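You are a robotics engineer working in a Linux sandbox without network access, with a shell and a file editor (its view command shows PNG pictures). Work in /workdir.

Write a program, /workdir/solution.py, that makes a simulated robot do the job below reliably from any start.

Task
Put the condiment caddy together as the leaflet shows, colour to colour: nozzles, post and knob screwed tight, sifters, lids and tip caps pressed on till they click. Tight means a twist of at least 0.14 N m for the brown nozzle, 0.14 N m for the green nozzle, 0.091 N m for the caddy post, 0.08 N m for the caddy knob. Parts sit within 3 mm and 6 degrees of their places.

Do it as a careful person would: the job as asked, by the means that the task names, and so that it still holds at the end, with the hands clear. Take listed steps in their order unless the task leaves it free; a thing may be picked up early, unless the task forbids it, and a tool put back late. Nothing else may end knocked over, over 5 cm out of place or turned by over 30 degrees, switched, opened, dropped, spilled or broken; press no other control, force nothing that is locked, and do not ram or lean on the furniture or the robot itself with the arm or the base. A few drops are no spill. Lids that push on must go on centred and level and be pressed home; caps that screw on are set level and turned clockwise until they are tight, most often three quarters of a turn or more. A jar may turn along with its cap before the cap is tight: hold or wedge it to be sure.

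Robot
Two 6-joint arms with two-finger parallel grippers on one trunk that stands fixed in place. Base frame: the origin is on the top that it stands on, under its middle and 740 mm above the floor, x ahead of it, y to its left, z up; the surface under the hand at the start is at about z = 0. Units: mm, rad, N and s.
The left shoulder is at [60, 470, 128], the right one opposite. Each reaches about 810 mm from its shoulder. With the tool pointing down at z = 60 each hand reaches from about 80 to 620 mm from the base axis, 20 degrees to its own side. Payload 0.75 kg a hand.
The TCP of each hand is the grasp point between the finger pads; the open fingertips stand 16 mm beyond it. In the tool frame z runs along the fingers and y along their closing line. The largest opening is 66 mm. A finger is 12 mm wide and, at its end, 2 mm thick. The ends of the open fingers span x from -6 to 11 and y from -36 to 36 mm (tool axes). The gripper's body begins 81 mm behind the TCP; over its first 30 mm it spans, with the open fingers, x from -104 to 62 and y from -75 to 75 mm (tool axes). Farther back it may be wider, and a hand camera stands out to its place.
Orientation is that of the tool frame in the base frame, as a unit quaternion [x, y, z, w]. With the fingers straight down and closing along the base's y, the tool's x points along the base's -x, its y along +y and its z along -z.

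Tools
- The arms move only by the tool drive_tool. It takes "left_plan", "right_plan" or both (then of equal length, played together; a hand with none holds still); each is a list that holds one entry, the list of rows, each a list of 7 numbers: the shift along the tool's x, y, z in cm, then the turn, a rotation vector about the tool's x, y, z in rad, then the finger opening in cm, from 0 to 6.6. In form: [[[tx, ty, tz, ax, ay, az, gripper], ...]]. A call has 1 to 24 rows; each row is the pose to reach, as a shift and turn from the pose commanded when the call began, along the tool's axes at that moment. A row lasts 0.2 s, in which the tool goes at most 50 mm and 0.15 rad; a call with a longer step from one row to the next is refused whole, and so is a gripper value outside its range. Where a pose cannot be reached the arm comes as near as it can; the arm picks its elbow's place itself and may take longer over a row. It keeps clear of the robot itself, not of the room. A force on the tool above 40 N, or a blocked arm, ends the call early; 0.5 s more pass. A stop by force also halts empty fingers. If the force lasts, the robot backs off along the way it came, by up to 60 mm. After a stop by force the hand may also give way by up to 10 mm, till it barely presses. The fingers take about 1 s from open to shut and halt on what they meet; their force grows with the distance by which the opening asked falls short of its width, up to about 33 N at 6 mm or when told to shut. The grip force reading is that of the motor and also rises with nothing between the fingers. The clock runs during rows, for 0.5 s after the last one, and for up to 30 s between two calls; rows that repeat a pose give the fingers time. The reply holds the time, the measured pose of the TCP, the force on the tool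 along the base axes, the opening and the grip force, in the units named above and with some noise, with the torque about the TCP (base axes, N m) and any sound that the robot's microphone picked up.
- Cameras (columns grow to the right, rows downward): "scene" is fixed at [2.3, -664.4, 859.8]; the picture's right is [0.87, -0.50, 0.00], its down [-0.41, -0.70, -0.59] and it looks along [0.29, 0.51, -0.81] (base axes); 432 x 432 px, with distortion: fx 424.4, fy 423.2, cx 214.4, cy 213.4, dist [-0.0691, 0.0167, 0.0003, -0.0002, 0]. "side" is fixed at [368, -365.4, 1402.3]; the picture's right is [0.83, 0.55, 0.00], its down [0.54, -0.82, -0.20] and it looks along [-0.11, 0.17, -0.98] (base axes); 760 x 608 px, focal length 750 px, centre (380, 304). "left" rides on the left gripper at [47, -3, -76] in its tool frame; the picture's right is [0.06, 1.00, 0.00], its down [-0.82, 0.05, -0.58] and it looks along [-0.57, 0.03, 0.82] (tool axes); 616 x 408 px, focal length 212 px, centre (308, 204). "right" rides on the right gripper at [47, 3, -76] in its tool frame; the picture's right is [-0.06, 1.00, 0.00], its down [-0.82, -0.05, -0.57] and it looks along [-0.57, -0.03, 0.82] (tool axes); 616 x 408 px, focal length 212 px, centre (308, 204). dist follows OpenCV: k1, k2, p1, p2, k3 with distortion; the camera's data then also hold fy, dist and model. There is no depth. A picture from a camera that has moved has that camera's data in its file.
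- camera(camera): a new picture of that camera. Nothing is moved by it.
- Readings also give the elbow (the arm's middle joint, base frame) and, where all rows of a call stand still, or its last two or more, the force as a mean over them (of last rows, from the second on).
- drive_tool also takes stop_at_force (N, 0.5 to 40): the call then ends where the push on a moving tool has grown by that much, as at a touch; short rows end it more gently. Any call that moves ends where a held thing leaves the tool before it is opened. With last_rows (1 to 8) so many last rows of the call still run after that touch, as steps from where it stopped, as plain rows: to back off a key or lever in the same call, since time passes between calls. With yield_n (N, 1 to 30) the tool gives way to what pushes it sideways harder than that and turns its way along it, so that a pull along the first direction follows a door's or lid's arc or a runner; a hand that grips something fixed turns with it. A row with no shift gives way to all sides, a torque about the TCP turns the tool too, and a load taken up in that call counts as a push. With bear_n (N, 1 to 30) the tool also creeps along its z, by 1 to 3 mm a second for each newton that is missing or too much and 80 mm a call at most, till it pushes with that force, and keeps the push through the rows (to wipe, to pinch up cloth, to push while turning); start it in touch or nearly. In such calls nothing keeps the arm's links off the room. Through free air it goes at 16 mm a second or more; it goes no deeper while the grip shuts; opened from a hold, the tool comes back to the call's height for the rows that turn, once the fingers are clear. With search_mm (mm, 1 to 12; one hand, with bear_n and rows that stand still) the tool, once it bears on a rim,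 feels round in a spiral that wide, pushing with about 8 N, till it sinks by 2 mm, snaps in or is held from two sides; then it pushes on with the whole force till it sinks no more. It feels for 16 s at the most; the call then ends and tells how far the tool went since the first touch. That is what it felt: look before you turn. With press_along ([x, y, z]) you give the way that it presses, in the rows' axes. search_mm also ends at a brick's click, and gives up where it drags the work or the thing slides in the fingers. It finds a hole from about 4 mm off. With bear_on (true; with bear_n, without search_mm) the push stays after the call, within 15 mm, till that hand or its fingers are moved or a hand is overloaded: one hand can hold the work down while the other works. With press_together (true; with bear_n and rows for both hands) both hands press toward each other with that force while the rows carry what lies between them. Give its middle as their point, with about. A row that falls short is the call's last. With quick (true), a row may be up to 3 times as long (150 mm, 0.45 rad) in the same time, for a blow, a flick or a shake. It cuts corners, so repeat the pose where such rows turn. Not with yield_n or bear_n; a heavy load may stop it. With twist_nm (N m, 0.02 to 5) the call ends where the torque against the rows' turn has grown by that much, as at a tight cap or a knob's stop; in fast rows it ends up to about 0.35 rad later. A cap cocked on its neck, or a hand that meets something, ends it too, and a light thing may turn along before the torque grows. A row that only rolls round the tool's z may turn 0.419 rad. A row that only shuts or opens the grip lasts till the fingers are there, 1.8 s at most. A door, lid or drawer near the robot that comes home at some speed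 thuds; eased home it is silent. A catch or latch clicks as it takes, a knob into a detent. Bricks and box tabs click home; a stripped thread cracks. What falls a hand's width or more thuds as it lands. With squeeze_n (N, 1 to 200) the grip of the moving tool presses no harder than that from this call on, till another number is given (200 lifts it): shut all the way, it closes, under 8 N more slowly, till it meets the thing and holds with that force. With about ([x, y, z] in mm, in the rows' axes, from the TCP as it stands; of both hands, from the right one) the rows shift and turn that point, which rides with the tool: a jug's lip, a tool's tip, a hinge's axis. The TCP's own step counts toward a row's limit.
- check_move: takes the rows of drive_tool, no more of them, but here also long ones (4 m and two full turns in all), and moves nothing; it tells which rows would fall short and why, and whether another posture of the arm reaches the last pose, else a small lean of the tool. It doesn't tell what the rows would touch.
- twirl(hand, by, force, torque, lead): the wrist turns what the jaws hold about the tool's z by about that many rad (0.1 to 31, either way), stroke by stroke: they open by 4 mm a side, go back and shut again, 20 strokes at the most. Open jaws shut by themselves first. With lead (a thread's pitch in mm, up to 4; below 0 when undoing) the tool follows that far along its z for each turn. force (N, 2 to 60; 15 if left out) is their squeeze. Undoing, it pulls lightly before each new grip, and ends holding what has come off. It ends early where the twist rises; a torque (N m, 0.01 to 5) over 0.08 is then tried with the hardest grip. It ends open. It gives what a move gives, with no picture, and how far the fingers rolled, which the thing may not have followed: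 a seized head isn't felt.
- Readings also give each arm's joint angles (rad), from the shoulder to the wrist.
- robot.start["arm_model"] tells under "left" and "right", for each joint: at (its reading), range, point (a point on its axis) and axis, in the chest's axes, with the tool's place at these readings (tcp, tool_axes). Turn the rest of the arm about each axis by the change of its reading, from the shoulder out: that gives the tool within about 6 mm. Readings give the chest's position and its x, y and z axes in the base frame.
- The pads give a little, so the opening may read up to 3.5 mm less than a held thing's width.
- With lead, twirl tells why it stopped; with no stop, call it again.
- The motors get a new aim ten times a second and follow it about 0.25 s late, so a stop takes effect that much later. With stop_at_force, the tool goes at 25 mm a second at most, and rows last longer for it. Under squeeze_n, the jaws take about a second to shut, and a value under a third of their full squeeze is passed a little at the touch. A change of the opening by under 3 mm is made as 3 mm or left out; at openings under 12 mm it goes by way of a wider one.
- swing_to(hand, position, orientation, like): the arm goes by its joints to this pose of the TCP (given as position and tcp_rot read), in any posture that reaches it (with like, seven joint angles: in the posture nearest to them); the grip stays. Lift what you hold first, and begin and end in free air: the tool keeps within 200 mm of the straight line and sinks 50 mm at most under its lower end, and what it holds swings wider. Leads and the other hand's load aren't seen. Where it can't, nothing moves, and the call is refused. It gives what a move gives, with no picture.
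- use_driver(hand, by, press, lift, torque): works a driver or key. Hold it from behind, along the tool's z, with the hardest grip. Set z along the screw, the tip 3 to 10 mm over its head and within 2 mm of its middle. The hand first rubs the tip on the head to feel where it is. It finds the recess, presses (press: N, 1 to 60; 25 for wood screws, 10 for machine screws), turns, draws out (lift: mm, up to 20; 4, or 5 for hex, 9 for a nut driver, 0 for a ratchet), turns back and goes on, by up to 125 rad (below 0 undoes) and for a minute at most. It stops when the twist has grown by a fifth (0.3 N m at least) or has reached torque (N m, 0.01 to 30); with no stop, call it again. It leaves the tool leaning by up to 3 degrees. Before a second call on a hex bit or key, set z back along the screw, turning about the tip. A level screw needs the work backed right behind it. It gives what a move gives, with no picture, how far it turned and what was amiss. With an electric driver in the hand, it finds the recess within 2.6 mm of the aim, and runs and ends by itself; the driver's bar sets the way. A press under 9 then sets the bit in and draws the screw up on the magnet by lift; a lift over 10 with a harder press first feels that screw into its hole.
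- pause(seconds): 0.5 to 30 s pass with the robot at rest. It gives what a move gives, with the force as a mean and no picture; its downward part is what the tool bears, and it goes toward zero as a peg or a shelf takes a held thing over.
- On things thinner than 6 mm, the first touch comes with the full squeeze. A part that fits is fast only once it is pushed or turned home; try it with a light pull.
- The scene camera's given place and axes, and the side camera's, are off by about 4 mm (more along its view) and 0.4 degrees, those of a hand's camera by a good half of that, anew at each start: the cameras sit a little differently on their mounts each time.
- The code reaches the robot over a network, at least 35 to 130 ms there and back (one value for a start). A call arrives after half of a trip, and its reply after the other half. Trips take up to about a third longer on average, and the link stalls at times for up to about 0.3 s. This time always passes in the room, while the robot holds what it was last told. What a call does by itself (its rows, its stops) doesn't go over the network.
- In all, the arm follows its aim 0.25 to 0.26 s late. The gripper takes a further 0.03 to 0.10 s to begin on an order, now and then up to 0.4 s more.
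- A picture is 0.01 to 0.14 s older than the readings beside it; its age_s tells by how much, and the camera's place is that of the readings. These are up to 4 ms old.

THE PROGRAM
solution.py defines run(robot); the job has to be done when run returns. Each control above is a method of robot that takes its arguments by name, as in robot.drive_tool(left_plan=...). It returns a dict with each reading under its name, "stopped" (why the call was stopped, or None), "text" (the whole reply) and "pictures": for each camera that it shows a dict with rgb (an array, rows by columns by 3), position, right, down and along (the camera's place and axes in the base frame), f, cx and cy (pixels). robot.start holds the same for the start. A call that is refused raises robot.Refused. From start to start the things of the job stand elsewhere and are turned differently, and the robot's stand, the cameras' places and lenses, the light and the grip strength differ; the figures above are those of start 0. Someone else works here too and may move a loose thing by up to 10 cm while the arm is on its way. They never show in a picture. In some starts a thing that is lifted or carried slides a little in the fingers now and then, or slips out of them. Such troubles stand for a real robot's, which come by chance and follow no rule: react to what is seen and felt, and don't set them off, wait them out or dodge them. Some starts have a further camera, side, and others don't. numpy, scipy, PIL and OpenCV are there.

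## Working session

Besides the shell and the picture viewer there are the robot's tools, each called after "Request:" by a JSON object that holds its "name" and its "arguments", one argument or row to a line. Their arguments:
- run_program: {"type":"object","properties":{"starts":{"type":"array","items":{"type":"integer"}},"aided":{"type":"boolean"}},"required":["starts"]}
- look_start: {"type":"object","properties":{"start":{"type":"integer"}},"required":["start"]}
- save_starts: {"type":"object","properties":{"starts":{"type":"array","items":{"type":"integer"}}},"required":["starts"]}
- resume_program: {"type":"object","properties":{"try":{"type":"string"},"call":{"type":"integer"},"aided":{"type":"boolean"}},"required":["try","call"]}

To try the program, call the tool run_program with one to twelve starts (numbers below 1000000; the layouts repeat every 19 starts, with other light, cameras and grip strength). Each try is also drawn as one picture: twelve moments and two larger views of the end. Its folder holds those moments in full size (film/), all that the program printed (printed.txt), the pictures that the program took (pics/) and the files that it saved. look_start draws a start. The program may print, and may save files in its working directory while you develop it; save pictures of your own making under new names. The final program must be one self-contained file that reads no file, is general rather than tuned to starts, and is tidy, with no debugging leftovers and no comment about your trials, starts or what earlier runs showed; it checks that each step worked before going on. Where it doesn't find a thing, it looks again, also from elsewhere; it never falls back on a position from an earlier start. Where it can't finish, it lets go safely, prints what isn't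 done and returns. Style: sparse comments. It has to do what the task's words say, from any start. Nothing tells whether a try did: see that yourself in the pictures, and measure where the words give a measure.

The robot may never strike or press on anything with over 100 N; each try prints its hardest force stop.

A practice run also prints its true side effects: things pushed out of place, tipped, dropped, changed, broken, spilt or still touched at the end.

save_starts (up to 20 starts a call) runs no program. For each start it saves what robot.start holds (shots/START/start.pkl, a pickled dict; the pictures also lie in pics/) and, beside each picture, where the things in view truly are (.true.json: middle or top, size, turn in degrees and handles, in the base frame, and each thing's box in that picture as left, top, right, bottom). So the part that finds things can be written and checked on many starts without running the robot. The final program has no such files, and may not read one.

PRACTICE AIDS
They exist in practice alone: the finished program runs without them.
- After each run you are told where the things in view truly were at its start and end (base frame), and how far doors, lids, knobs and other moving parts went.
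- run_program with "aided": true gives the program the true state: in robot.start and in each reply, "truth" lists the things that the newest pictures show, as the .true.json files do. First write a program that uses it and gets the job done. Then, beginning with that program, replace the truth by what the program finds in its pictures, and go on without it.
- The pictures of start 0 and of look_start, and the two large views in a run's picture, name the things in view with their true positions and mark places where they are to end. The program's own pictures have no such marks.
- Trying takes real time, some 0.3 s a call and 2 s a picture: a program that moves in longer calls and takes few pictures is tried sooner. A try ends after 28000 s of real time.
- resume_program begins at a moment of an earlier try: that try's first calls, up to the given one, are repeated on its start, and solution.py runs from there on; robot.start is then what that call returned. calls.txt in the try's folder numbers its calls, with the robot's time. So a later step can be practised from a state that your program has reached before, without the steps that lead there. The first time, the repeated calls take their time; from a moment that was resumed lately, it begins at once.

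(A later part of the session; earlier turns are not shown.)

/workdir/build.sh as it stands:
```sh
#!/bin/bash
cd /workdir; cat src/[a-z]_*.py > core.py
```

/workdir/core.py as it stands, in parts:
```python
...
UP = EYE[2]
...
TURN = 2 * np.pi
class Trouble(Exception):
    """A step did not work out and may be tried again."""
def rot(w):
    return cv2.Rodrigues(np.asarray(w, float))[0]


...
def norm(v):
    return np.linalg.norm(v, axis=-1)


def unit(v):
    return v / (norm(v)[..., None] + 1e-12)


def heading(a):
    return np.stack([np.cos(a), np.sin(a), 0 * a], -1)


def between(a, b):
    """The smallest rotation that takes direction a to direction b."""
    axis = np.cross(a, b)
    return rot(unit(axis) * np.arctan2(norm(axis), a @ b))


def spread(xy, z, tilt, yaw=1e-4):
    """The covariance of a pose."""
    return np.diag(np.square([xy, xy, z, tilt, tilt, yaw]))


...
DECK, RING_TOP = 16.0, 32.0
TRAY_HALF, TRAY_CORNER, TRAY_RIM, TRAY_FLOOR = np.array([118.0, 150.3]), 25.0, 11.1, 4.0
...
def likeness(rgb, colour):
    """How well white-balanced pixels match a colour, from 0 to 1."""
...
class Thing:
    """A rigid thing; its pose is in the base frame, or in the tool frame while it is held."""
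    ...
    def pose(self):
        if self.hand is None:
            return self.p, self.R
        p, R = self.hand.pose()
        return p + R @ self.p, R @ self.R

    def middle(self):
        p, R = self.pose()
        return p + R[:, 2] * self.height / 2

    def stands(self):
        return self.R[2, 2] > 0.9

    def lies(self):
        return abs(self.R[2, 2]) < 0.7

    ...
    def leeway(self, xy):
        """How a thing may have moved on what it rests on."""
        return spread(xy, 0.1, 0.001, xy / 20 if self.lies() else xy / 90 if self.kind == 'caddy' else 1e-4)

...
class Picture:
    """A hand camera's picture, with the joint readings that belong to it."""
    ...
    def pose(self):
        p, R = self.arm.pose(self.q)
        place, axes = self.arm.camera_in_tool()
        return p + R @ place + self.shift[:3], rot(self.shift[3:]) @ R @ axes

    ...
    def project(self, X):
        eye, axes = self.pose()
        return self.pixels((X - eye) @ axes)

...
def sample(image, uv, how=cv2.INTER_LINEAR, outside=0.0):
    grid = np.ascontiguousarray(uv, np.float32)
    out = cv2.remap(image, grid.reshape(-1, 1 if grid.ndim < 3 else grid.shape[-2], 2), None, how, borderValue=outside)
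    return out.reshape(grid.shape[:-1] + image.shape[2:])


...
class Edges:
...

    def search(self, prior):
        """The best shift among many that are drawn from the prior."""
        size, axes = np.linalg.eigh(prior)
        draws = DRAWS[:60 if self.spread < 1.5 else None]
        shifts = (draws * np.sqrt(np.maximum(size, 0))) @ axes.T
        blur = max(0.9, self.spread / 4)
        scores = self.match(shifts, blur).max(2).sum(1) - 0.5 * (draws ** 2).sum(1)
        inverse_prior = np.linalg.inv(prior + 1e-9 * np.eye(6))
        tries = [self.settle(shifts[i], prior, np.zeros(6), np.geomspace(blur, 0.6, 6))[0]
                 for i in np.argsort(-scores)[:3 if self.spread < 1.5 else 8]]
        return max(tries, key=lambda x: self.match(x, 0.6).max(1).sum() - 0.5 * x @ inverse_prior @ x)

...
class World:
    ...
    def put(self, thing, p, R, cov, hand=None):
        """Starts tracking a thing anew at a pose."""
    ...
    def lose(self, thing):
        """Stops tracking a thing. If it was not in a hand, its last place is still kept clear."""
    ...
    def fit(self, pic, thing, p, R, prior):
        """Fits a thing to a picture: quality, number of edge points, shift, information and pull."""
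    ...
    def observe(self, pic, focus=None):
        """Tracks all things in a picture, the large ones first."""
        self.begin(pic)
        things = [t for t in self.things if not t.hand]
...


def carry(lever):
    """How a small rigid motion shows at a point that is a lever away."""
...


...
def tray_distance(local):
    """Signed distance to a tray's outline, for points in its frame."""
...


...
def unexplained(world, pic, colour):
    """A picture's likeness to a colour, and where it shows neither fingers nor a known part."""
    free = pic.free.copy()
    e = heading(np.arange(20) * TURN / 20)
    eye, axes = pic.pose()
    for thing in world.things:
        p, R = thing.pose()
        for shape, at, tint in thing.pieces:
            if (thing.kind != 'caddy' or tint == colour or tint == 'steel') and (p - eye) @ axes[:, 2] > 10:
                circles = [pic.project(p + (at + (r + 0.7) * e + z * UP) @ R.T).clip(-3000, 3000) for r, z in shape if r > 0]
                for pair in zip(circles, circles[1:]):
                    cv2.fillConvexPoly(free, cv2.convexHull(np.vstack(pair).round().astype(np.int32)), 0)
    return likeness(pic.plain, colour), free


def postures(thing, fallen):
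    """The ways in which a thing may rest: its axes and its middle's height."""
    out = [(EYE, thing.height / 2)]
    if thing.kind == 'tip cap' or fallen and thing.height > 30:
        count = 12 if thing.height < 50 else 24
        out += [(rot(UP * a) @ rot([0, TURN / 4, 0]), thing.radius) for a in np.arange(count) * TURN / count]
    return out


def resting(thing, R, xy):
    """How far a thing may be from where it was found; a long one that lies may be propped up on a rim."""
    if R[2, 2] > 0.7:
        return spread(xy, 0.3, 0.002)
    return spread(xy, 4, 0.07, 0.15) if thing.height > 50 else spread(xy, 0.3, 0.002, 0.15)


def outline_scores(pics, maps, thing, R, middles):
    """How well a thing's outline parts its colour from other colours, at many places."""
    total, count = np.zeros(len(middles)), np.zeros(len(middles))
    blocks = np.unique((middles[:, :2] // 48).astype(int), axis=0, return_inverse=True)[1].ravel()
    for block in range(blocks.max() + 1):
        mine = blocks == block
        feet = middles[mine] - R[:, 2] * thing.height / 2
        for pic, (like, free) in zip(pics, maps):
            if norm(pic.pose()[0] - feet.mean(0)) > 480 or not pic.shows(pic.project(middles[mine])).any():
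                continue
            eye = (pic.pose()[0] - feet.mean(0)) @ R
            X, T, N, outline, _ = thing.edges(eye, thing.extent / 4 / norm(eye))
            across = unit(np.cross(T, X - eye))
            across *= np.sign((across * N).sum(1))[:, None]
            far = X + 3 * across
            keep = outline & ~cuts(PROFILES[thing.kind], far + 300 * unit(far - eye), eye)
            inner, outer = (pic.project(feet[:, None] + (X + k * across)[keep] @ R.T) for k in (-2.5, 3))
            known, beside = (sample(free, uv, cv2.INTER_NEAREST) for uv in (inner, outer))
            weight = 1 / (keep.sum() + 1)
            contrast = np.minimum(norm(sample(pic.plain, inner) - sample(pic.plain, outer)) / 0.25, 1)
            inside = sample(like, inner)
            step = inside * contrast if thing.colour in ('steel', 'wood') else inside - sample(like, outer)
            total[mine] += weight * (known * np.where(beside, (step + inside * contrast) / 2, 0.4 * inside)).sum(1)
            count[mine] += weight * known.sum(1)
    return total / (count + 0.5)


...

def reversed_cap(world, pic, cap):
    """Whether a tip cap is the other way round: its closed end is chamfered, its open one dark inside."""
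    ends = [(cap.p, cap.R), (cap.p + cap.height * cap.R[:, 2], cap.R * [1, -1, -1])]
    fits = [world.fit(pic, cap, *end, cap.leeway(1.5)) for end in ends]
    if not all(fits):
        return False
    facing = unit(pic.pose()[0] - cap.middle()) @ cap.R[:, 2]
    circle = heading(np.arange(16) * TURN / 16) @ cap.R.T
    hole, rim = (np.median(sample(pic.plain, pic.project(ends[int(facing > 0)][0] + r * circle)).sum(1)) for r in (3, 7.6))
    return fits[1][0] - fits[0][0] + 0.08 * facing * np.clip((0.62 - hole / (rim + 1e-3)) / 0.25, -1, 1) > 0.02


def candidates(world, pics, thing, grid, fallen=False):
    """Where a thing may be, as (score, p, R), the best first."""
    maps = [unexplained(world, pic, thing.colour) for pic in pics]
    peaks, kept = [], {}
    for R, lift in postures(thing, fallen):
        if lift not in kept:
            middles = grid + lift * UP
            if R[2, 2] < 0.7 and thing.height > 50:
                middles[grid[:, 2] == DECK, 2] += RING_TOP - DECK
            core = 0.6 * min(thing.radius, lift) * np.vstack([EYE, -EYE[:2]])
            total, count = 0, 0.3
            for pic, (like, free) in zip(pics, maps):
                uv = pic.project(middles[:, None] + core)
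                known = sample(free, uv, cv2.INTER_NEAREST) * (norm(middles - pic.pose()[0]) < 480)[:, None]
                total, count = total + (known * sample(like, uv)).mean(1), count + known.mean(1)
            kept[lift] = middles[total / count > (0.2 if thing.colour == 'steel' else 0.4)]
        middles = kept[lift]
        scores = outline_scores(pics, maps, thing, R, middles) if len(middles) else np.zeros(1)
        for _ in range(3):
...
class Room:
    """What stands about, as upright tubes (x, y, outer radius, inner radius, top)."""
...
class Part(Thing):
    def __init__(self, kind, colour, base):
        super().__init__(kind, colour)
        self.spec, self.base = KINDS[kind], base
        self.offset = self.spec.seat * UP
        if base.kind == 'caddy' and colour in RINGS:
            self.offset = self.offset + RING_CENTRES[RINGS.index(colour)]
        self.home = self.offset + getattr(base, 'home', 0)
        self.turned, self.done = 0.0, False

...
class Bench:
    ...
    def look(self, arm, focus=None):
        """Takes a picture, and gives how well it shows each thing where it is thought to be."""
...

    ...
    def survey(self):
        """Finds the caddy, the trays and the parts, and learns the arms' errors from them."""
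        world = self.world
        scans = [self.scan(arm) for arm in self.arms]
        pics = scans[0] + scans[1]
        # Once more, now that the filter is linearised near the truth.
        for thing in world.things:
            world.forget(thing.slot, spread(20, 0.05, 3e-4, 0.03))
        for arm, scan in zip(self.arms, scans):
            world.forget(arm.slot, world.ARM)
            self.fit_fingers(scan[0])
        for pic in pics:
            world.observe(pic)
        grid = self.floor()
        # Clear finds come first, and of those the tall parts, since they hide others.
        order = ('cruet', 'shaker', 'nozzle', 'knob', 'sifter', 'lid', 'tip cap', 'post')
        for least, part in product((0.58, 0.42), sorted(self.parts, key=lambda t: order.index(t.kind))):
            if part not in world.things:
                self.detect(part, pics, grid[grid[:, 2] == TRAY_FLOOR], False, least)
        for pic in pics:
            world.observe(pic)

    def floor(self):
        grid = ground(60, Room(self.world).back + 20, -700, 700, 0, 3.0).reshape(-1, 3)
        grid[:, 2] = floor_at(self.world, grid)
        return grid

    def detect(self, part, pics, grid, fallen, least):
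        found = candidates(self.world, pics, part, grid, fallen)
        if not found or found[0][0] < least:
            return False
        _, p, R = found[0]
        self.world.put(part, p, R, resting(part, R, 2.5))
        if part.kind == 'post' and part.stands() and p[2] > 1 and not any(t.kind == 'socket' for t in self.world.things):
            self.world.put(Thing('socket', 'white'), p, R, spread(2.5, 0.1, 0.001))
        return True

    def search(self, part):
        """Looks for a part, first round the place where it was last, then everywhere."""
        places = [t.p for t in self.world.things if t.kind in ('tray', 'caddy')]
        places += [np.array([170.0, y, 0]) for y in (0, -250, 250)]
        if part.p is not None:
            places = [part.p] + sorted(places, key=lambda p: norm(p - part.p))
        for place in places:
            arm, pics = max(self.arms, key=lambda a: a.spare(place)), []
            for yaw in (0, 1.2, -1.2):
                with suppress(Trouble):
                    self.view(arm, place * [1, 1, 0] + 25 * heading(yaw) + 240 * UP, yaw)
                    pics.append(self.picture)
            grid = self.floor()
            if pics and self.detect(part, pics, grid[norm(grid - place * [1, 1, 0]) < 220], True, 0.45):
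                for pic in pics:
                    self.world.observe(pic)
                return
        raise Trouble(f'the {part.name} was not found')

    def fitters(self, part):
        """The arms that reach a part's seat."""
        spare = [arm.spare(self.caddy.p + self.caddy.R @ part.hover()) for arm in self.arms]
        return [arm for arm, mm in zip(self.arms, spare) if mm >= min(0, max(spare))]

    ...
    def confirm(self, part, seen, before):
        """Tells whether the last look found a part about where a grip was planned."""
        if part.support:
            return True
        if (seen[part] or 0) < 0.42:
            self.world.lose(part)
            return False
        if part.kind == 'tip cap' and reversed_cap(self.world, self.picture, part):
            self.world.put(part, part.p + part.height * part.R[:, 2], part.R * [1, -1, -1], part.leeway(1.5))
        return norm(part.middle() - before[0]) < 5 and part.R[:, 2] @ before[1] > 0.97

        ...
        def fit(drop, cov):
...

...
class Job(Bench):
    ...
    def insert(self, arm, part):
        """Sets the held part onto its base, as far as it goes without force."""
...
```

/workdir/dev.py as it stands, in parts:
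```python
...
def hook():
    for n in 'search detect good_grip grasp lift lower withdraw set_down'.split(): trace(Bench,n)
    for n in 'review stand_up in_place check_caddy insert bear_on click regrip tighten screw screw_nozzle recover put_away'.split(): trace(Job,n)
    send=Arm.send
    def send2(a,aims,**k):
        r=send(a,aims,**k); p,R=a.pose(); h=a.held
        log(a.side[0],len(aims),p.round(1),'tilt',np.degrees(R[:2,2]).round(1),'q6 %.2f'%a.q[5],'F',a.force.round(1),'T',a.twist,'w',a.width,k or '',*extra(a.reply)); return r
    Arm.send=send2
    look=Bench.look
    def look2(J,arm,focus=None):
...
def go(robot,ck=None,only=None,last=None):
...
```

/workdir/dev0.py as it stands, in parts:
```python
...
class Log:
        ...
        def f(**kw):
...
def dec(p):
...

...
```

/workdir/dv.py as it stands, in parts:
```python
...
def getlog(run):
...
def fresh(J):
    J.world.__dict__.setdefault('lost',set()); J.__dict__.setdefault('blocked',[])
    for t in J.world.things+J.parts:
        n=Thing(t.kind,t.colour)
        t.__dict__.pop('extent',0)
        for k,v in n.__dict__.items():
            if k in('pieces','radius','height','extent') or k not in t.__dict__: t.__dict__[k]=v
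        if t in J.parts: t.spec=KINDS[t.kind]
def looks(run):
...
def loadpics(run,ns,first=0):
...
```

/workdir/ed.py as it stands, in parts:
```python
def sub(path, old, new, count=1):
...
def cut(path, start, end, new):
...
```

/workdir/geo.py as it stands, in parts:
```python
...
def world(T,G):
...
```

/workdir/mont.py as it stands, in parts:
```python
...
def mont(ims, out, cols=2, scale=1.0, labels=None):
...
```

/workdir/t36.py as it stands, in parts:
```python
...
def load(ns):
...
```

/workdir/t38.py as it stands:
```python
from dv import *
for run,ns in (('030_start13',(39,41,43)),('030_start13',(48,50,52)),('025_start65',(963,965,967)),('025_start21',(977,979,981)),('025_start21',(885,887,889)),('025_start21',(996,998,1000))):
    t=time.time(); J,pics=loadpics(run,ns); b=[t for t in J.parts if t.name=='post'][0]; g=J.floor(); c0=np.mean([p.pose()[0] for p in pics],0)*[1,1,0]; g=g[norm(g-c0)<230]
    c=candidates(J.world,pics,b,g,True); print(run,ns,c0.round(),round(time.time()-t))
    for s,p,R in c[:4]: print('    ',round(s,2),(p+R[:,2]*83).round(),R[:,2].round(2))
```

View /workdir/v/a.png

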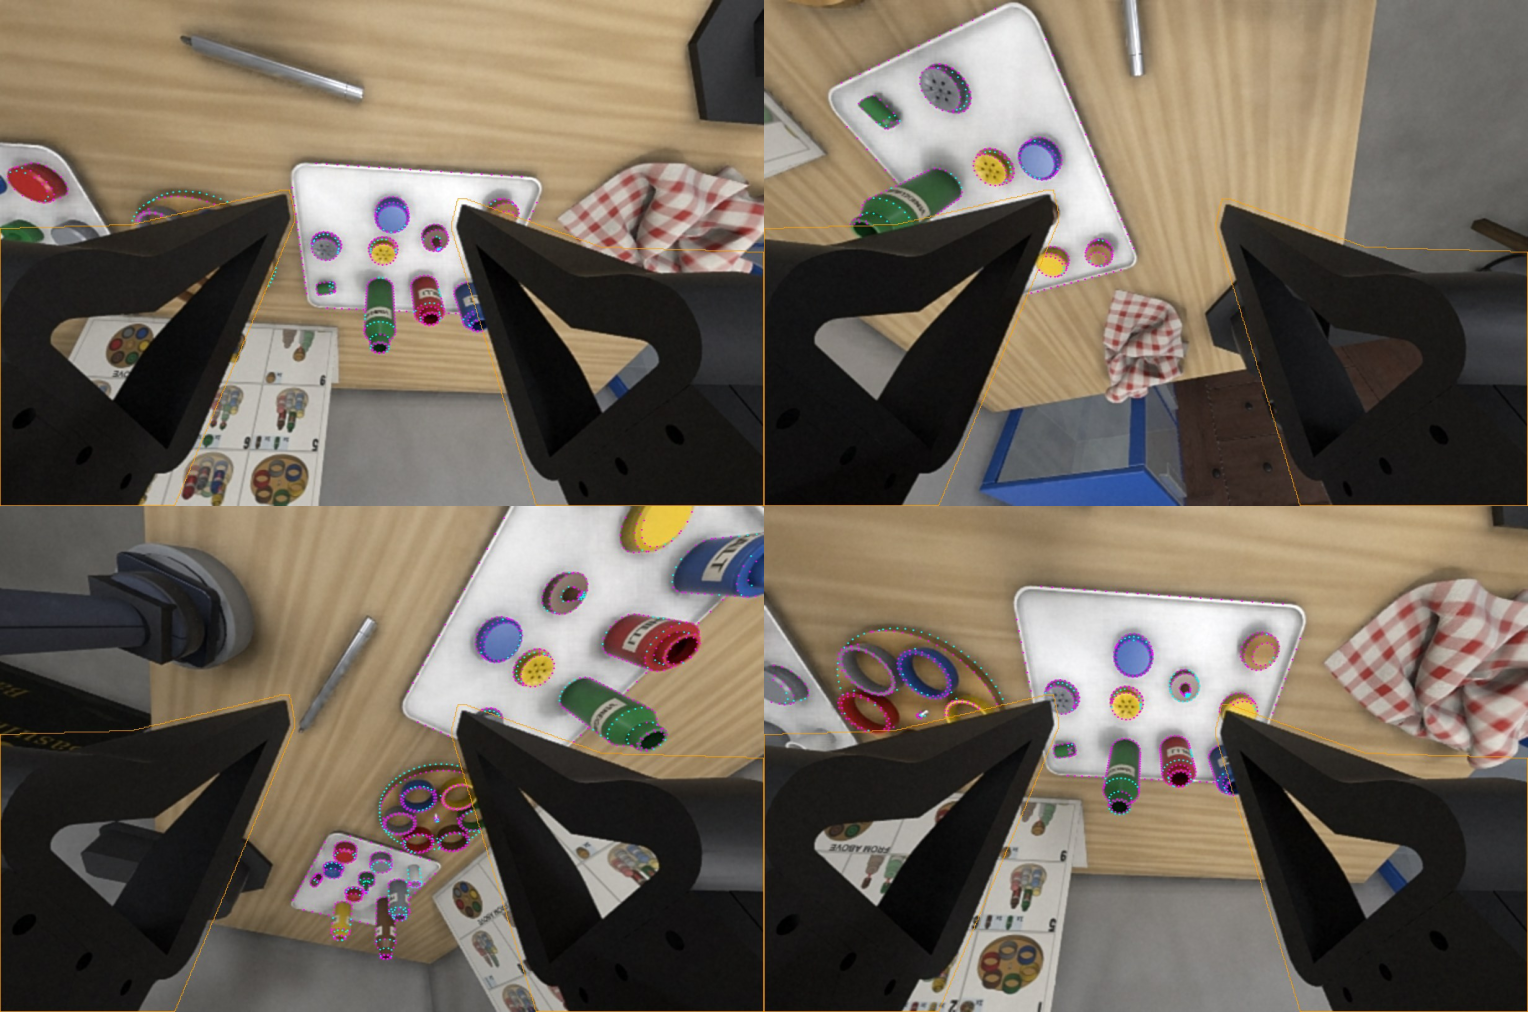

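```bash
cd /workdir && export OMP_NUM_THREADS=1 && cp -r src src_v3 && python3 - <<'E'
from ed import *
sub('d',"count = 12 if thing.height < 50 else 24","count = 12 * int(thing.height / 45 + 1)")
sub('d',"""            total[mine] += weight * (known * np.where(beside, (step + inside * contrast) / 2, 0.4 * inside)).sum(1)
            count[mine] += weight * known.sum(1)
    return total / (count + 0.5)
""","""            # A rim or a paper's edge passes for one side of the post, but not for both.
            sides = np.c_[left, ~left][keep] if thing.kind == 'post' else np.full((keep.sum(), 2), 0.5)
            total[mine] += weight * (known * np.where(beside, (step + inside * contrast) / 2, 0.4 * inside)) @ sides
            count[mine] += weight * known @ sides
    return (total / (count + 0.25)).min(1)
""")
sub('d',"total, count = np.zeros(len(middles)), np.zeros(len(middles))","total, count = np.zeros((2, len(middles), 2))")
sub('d',"            far = X + 3 * across\n","            far, left = X + 3 * across, across @ np.cross(UP, eye) > 0\n")
E
./build.sh; python3 t38.py
```

```text
030_start13 (39, 41, 43) [150.  81.   0.] 11
     0.5 [237. 197.  12.] [0.13 0.99 0.  ]
     0.46 [240. 194.  12.] [-0.13 -0.99  0.  ]
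     0.45 [261. 272.  12.] [0.38 0.92 0.  ]
     0.44 [255. 281.  87.] [0. 0. 1.]
030_start13 (48, 50, 52) [227. 111.   0.] 14
     0.46 [243. 197.  12.] [-0.13 -0.99  0.  ]
     0.42 [321. 254.  12.] [-0.97 -0.26  0.  ]
     0.39 [405.  64.  12.] [0. 1. 0.]
     0.39 [234. 113.  87.] [0. 0. 1.]
025_start65 (963, 965, 967) [142.   8.   0.] 8
     0.56 [206.  11.   8.] [1. 0. 0.]
     0.54 [198.  14.   8.] [1. 0. 0.]
     0.48 [264.   2.  12.] [-0.99  0.13  0.  ]
     0.47 [279.   2.  12.] [-0.99  0.13  0.  ]
025_start21 (977, 979, 981) [155. -35.   0.] 10
     0.62 [165. -40.  83.] [0. 0. 1.]
     0.44 [237.  74.  12.] [0. 1. 0.]
     0.44 [332. -10.  12.] [1. 0. 0.]
     0.43 [243.  74.  12.] [-0.13  0.99  0.  ]
025_start21 (885, 887, 889) [127.  32.   0.] 9
     0.67 [138.  32.  83.] [0. 0. 1.]
     0.51 [243. 202.  12.] [0. 1. 0.]
     0.48 [240. 206.  12.] [0.13 0.99 0.  ]
     0.43 [252. 200.  12.] [-0.13  0.99  0.  ]
025_start21 (996, 998, 1000) [ 436. -146.    0.] 9
     0.54 [498.  -4.   8.] [-0. -1.  0.]
     0.53 [498. -88.   8.] [0. 1. 0.]
     0.49 [501. -52.   8.] [0. 1. 0.]
     0.48 [501.   8.   8.] [-0. -1.  0.]
```

```bash
cd /workdir && export OMP_NUM_THREADS=1 && cat > t39.py <<'E'
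from dv import *
J,pics=loadpics('030_start13',(39,41,43)); b=[t for t in J.parts if t.name=='post'][0]
def back(pic,uv,z=7.5):
    eye,axes=pic.pose(); d=axes@np.r_[(np.array(uv)-pic.centre)/pic.f,1]; return eye+d*(z-eye[2])/d[2]
a=back(pics[0],(362/1.24,93/1.24)); c=back(pics[0],(182/1.24,39/1.24)); print(a,c,norm(a-c))
ax=unit(c-a); R=between(UP,ax); mid=a+ax*83.5
maps=[unexplained(J.world,pic,'steel') for pic in pics]
print(outline_scores(pics,maps,b,R,mid+np.array([(x,0,0) for x in range(-9,10,3)])))
print([f and f[:2] for f in (J.world.fit(pic,b,a,R,resting(b,R,2)) for pic in pics)])
mont([(m[0]*m[1]*255).astype(np.uint8)[...,None].repeat(3,2) for m in maps]+[(pics[0].plain[...,::-1]*200).clip(0,255).astype(np.uint8)],'v/a.png',2,1)
E
python3 t39.py
```

```text
[161.81  63.2    7.5 ] [ 129.33 -100.      7.5 ] 166.39698329751033
[0.07 0.12 0.23 0.51 0.25 0.11 0.06]
[(np.float64(0.5765690778226108), np.float64(24.094201133603114)), (np.float64(0.6845168246171428), np.float64(4.315549870240423)), (np.float64(0.789030577919716), np.float64(23.086305210862378))]
```

View /workdir/v/a.png

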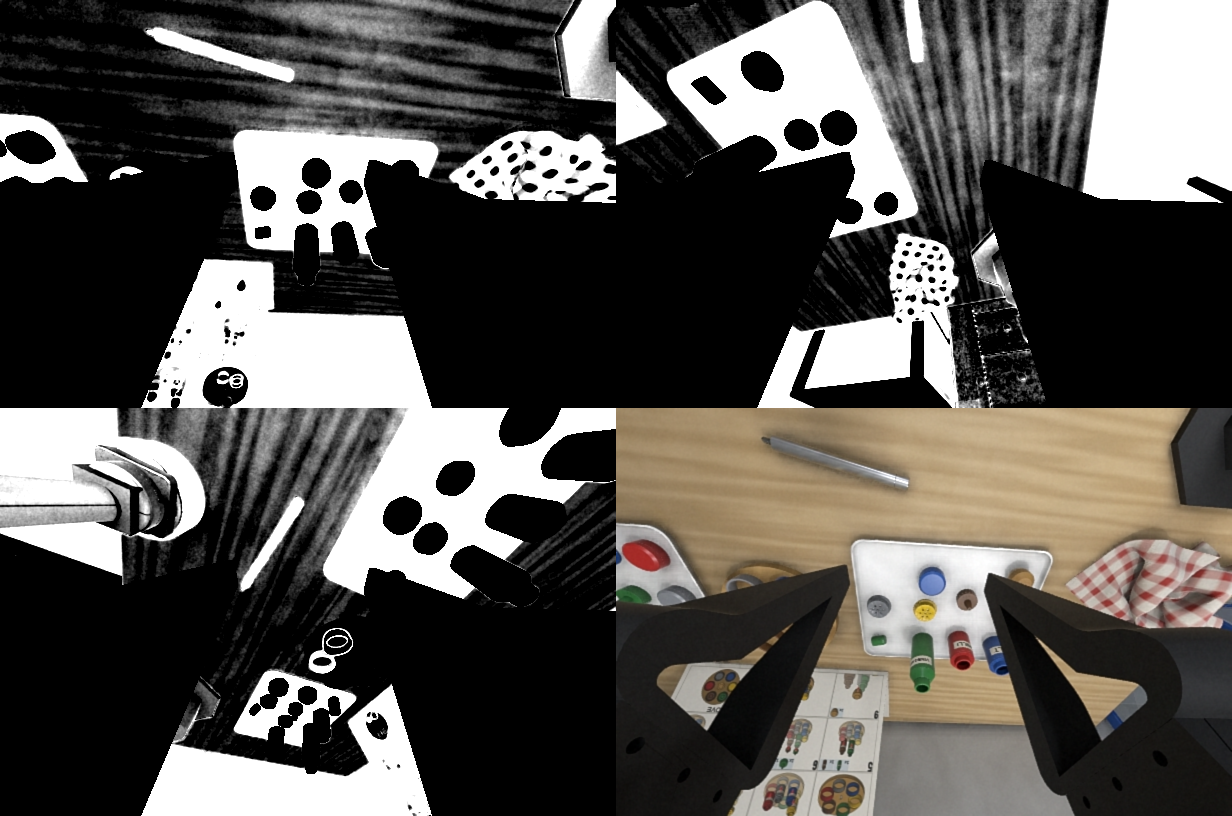

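```bash
cd /workdir && export OMP_NUM_THREADS=1 && python3 - <<'E'
from ed import *
sub('d',"for k in (-2.5, 3))","for k in (0.5 - step, step))")
sub('d',"    blocks = np.unique(","    step = 5.5 if R[2, 2] < 0.7 and thing.height > 50 else 3\n    blocks = np.unique(")
sub('d',"step = inside * contrast if thing.colour","drop = inside * contrast if thing.colour")
sub('d',"(step + inside * contrast) / 2","(drop + inside * contrast) / 2")
E
./build.sh; python3 t38.py
```

```text
030_start13 (39, 41, 43) [150.  81.   0.] 12
     0.55 [240. 200.  12.] [0.13 0.99 0.  ]
     0.55 [234. 112.  12.] [0. 1. 0.]
     0.54 [234.  98.  12.] [0. 1. 0.]
     0.53 [234.  76.  12.] [0. 1. 0.]
030_start13 (48, 50, 52) [227. 111.   0.] 13
     0.55 [237.  70.  12.] [0. 1. 0.]
     0.53 [237.  80.  12.] [0. 1. 0.]
     0.53 [237. 126.  12.] [-0. -1.  0.]
     0.52 [237. 124.  12.] [0. 1. 0.]
025_start65 (963, 965, 967) [142.   8.   0.] 7
     0.6 [210.  11.   8.] [1. 0. 0.]
     0.58 [200.  14.   8.] [1. 0. 0.]
     0.53 [318. -13.  12.] [-1.  0.  0.]
     0.52 [330. -13.  12.] [1. 0. 0.]
025_start21 (977, 979, 981) [155. -35.   0.] 10
     0.56 [366. -10.  12.] [1. 0. 0.]
     0.54 [342. -10.  12.] [1. 0. 0.]
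     0.54 [326. -10.  12.] [1. 0. 0.]
     0.52 [334. -10.  12.] [-1.  0.  0.]
025_start21 (885, 887, 889) [127.  32.   0.] 9
     0.52 [328.  -7.  12.] [-1.  0.  0.]
     0.5 [326.  -7.  12.] [1. 0. 0.]
     0.49 [336.  -7.  12.] [-1.  0.  0.]
     0.46 [348.  -7.  12.] [-1.  0.  0.]
025_start21 (996, 998, 1000) [ 436. -146.    0.] 9
     0.58 [495.  -6.   8.] [-0. -1.  0.]
     0.56 [495. -16.   8.] [-0. -1.  0.]
     0.53 [495. -24.   8.] [-0. -1.  0.]
     0.52 [495. -16.   8.] [0. 1. 0.]
```

```bash
cd /workdir && export OMP_NUM_THREADS=1 && python3 - <<'E'
from ed import *
sub('d',"""    return likeness(pic.plain, colour), free
""","""    if colour == 'steel':
        # The trays' rims are pale bars as well.
        uv = np.dstack(np.meshgrid(*map(np.arange, pic.size))) - pic.centre
        rays = np.dstack([uv / pic.f, np.ones(free.shape)]) @ axes.T
        X = eye + rays * (0.7 * TRAY_RIM - eye[2]) / np.minimum(rays[..., 2:], -1e-3)
        for tray in Room(world).trays:
            free[abs(tray_distance((X - tray.p) @ tray.R) + 4) < 7] = 0
    return likeness(pic.plain, colour), free
""")
sub('d',"""                middles[grid[:, 2] == DECK, 2] += RING_TOP - DECK
""","""                middles[grid[:, 2] == DECK, 2] += RING_TOP - DECK
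                middles = middles[middles[:, 0] < Room(world).back - 15]
""")
E
./build.sh; python3 t38.py
```

```text
030_start13 (39, 41, 43) [150.  81.   0.] 11
     0.48 [147. -13.   8.] [0.13 0.99 0.  ]
     0.47 [147. -10.   8.] [0.26 0.97 0.  ]
     0.47 [147. -19.   8.] [0.26 0.97 0.  ]
     0.46 [141. -25.   8.] [0.26 0.97 0.  ]
030_start13 (48, 50, 52) [227. 111.   0.] 13
     0.48 [282. 320.   8.] [0.5  0.87 0.  ]
     0.44 [285. 329.   8.] [0.13 0.99 0.  ]
     0.42 [273. 296.   8.] [0. 1. 0.]
     0.39 [405. 137.  12.] [ 0.13 -0.99  0.  ]
025_start65 (963, 965, 967) [142.   8.   0.] 7
     0.6 [210.  11.   8.] [1. 0. 0.]
     0.58 [198.  14.   8.] [1. 0. 0.]
     0.56 [188.  14.   8.] [1. 0. 0.]
     0.51 [192.  14.   8.] [-1.  0.  0.]
025_start21 (977, 979, 981) [155. -35.   0.] 9
     0.62 [165. -40.  83.] [0. 0. 1.]
     0.4 [243. 152.  12.] [0.13 0.99 0.  ]
     0.4 [243. 161.  12.] [0.13 0.99 0.  ]
     0.34 [72.  5. 83.] [0. 0. 1.]
025_start21 (885, 887, 889) [127.  32.   0.] 8
     0.67 [138.  32.  83.] [0. 0. 1.]
     0.32 [78. 29.  8.] [-0.99  0.13  0.  ]
025_start21 (996, 998, 1000) [ 436. -146.    0.] 6
     0.46 [ 434. -268.   12.] [1. 0. 0.]
     0.41 [450.  20.  12.] [0.87 0.5  0.  ]
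     0.39 [432.  44.  12.] [ 0.97 -0.26  0.  ]
     0.38 [498.   5.  83.] [0. 0. 1.]
```

```bash
cd /workdir && export OMP_NUM_THREADS=1 && python3 - <<'E'
from ed import *
sub('d',"""    return spread(xy, 4, 0.07, 0.15) if thing.height > 50 else spread(xy, 0.3, 0.002, 0.15)
""","""    if thing.height < 50:
        return spread(xy, 0.3, 0.002, 0.15)
    A, along = carry(-R[:, 2] * thing.height / 2), np.r_[R[:, 2] * thing.height / 20, 0, 0, 0]
    return A @ (spread(xy, 2.5, 0.05, 0.08) + np.outer(along, along)) @ A.T
""")
E
./build.sh; python3 t38.py | head -12; cat >> t39.py <<'E'
for flip in (0,1):
  for d in (-8,0,8):
    RR=R@rot([0,np.pi*flip,0]); p=mid+d*ax-RR[:,2]*83.5
    print(flip,d,[f and np.round(f[:2],2) for f in (J.world.fit(pic,b,p,RR,resting(b,RR,2)) for pic in pics)])
E
python3 t39.py
```

```text
030_start13 (39, 41, 43) [150.  81.   0.] 10
     0.52 [147. -13.   8.] [0.13 0.99 0.  ]
     0.51 [147. -10.   8.] [0.26 0.97 0.  ]
     0.51 [147. -19.   8.] [0.26 0.97 0.  ]
     0.5 [141. -25.   8.] [0.26 0.97 0.  ]
030_start13 (48, 50, 52) [227. 111.   0.] 12
     0.49 [282. 320.   8.] [0.5  0.87 0.  ]
     0.44 [285. 329.   8.] [0.13 0.99 0.  ]
     0.43 [348. 119.  12.] [-0.71  0.71  0.  ]
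     0.4 [273. 296.   8.] [0. 1. 0.]
025_start65 (963, 965, 967) [142.   8.   0.] 7
     0.71 [210.  11.   8.] [1. 0. 0.]
[161.81  63.2    7.5 ] [ 129.33 -100.      7.5 ] 166.39698329751033
[0.13 0.24 0.63 0.66 0.64 0.31 0.1 ]
[(np.float64(0.5918428695103909), np.float64(24.093835102098325)), (np.float64(0.7453041148854301), np.float64(4.761668148719837)), (np.float64(0.779195958525639), np.float64(22.61967843793321))]
0 -8 [array([ 0.58, 24.11]), array([0.74, 4.72]), array([ 0.79, 23.17])]
0 0 [array([ 0.59, 24.09]), array([0.75, 4.76]), array([ 0.78, 22.62])]
0 8 [array([ 0.59, 24.09]), array([0.75, 4.77]), array([ 0.79, 22.95])]
1 -8 [array([ 0.59, 24.23]), array([ 0.45, 14.89]), array([ 0.57, 25.36])]
1 0 [array([ 0.6 , 24.14]), array([ 0.57, 13.87]), array([ 0.52, 24.3 ])]
1 8 [array([ 0.64, 24.18]), array([ 0.6 , 13.87]), array([ 0.64, 23.62])]
```

```bash
cd /workdir && export OMP_NUM_THREADS=1 && python3 - <<'E'
from ed import *
cut('d',"def reversed_cap(","def candidates(",'''def turned_round(world, pic, thing):
    """Whether a thing is the other way round. A tip cap's closed end is chamfered, its open one dark inside."""
    ends = [(thing.p, thing.R), (thing.p + thing.height * thing.R[:, 2], thing.R * [1, -1, -1])]
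    fits = [world.fit(pic, thing, p, R, thing.leeway(1.5) if thing.height < 50 else resting(thing, R, 1.5)) for p, R in ends]
    if not all(fits):
        return False
    gain = fits[1][0] - fits[0][0]
    if thing.kind == 'tip cap':
        facing = unit(pic.pose()[0] - thing.middle()) @ thing.R[:, 2]
        circle = heading(np.arange(16) * TURN / 16) @ thing.R.T
        hole, rim = (np.median(sample(pic.plain, pic.project(ends[int(facing > 0)][0] + r * circle)).sum(1)) for r in (3, 7.6))
        gain += 0.08 * facing * np.clip((0.62 - hole / (rim + 1e-3)) / 0.25, -1, 1)
    return gain > 0.02


''')
sub('f',"""        if part.kind == 'tip cap' and reversed_cap(self.world, self.picture, part):
            self.world.put(part, part.p + part.height * part.R[:, 2], part.R * [1, -1, -1], part.leeway(1.5))
""","""        if (part.kind == 'tip cap' or part.lies()) and turned_round(self.world, self.picture, part):
            R = part.R * [1, -1, -1]
            self.world.put(part, part.p - part.height * R[:, 2], R, part.leeway(1.5) if part.height < 50 else resting(part, R, 1.5))
""")
sub('f',"""            if part not in world.things:
                self.detect(part, pics, grid[grid[:, 2] == TRAY_FLOOR], False, least)
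""","""            found = [] if part in world.things else candidates(world, pics, part, grid[grid[:, 2] == TRAY_FLOOR])
            if found and found[0][0] > least:
                self.adopt(part, *found[0][1:])
""")
cut('f',"    def detect(","    def search(",'''    def adopt(self, part, p, R):
        self.world.put(part, p, R, resting(part, R, 2.5))
        if part.kind == 'post' and part.stands() and p[2] > 1 and not any(t.kind == 'socket' for t in self.world.things):
            self.world.put(Thing('socket', 'white'), p, R, spread(2.5, 0.1, 0.001))

''')
sub('f',"""        for place in places:
            arm, pics""","""        best = 0.42, None, None
        for place in places:
            arm, pics""")
cut('f',"            grid = self.floor()\n            if pics and","    def fitters(",'''            grid = self.floor()
            for score, p, R in candidates(self.world, pics, part, grid[norm(grid - place * [1, 1, 0]) < 220], True) if pics else []:
                score -= 0.1 * sum(norm(p + R[:, 2] * part.height / 2 - at) < part.extent / 2 for at in part.missed)
                if score > best[0]:
                    best = score, (p, R), pics
            if best[0] > 0.55:
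                break
        if not best[1]:
            raise Trouble(f'the {part.name} was not found')
        self.adopt(part, *best[1])
        for pic in best[2]:
            self.world.observe(pic)

''')
sub('f',"self.turned, self.done = 0.0, False","self.turned, self.done, self.missed = 0.0, False, []")
sub('f',"""            self.world.lose(part)
            return False
        if (part""","""            self.world.lose(part)
            part.missed.append(part.middle())
            return False
        if (part""")
E
./build.sh; sed -i 's/search detect good_grip/search adopt good_grip/' dev.py; sed -i "s/        if t in J.parts: t.spec=KINDS\[t.kind\]/        if t in J.parts: t.spec=KINDS[t.kind]; t.__dict__.setdefault('missed',[])/" dv.py; grep -n "reversed_cap\|detect" core.py; cat t35.py | head -30; ls runs | tail -30
```

```text
import sys; sys.path.insert(0,'/workdir')
import dev, pickle, numpy as np
from core import *
from dv import fresh, truth
def run(robot):
    def exp(J):
        W=J.world; arm=J.arms[1]; lid=arm.held
        for a in J.arms: a.read(robot.start); a.rebase()
        arm.opening=0
        W.mount(lid,lid.base,lid.offset,spread(.2,.4,.003)); J.jostle(lid); lid.done=True
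        def show(): print([(k,t['centre'],t.get('tilt')) for k,t in dev.G['robot'].truth.items() if 'blue' in k])
        J.release(arm); show()
        if MODE=='fall':
            p,R=arm.pose(); arm.move([(p+22*UP,R),(p+52*UP,R)],14); seen=J.look(arm,lid)
        else: seen=J.withdraw(arm,lid)
        show()
        ok=J.in_place(arm,lid,seen); print(ok)
        if not ok: J.stand_up(lid.root())
        show(); print(lid.done)
    dev.go(robot,ck='/workdir/runs/025_start65/ck/0501 look.ck',only=exp)
015_start0
016_start0
017_start0
018_start0
019_start0
020_start0
021_start0
022_start15
022_start5
022_start7
023_start0
023_start15
023_start5
023_start7
024_start1
024_start11
024_start3
024_start6
025_start21
025_start42
025_start65
025_start85
026_start65
027_start65
028_start65
029_start65
030_start10
030_start12
030_start13
030_start14
```

```bash
cd /workdir && export OMP_NUM_THREADS=1 && cat > t40.py <<'E'
from dv import *
import os
for run in sys.argv[1:]:
    f=glob.glob(f'runs/{run}/ck/* survey.ck')[0]; n=int(os.path.basename(f)[:4])
    J=pickle.load(open(f,'rb')); fresh(J); L=getlog(run); pics=[]
    for k in [k for k in looks(run) if k<=n]:
        K=pickle.load(open(f'runs/{run}/ck/{k:04d} look.ck','rb')); side=L[k][1]['camera']; arm=J.arms[side=='right']; a=K.arms[side=='right']
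        arm.q,arm.width=a.q,a.width
        pic=Picture(arm,dec(L[k][2]['pictures'][side])); pic.q=a.q; J.world.observe(pic); pics.append(pic)
    b=[t for t in J.parts if t.name=='post'][0]; p0=b.p; J.world.things=[t for t in J.world.things if t is not b and t.kind!='socket']
    g=J.floor(); c=candidates(J.world,pics,b,g[g[:,2]==TRAY_FLOOR])
    print(run,p0.round(),[(round(s,2),p.round()[:2].tolist()) for s,p,R in c])
E
(python3 t40.py 030_start10 030_start12 030_start13 030_start14 024_start1 024_start11 & python3 t40.py 025_start21 025_start42 025_start65 025_start85 024_start3 024_start6; wait) 2>&1 | sed 's/np.float64//g'
```

```text
030_start10 [ 424. -162.    4.] [((0.63), [426.0, -160.0]), ((0.59), [420.0, -166.0]), ((0.49), [435.0, -157.0])]
030_start12 [ 426. -312.    4.] [((0.53), [423.0, -316.0]), ((0.5), [429.0, -307.0]), ((0.45), [417.0, -322.0])]
030_start13 [ 422. -316.    4.] [((0.54), [420.0, -319.0]), ((0.54), [426.0, -310.0]), ((0.46), [414.0, -325.0])]
030_start14 [ 370. -109.    4.] [((0.63), [369.0, -112.0]), ((0.48), [363.0, -118.0]), ((0.47), [381.0, -103.0])]
024_start1 [ 373. -111.    4.] [((0.62), [372.0, -112.0]), ((0.51), [378.0, -106.0]), ((0.48), [384.0, -100.0])]
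024_start11 [ 421. -107.    4.] [((0.58), [420.0, -109.0]), ((0.48), [414.0, -115.0]), ((0.47), [426.0, -100.0])]
025_start21 [ 427. -306.    4.] [((0.58), [426.0, -310.0]), ((0.53), [432.0, -301.0]), ((0.47), [441.0, -295.0])]
025_start42 [ 418. -308.    4.] [((0.61), [417.0, -310.0]), ((0.46), [423.0, -301.0]), ((0.43), [408.0, -316.0])]
025_start65 [ 422. -309.    4.] [((0.58), [420.0, -313.0]), ((0.5), [429.0, -304.0]), ((0.46), [411.0, -319.0])]
025_start85 [ 427. -308.    4.] [((0.53), [423.0, -313.0]), ((0.5), [432.0, -304.0]), ((0.41), [417.0, -319.0])]
024_start3 [ 419. -314.    4.] [((0.57), [417.0, -316.0]), ((0.46), [426.0, -307.0]), ((0.43), [414.0, -325.0])]
024_start6 [ 422. -163.    4.] [((0.58), [420.0, -166.0]), ((0.5), [414.0, -172.0]), ((0.45), [429.0, -157.0])]
```

```bash
cd /workdir && cat > solution.py <<'E'
import sys; sys.path.insert(0,'/workdir')
import dev
def run(robot): dev.go(robot)
E
cp solution.py devsol.py
```

```text
(no output)
```

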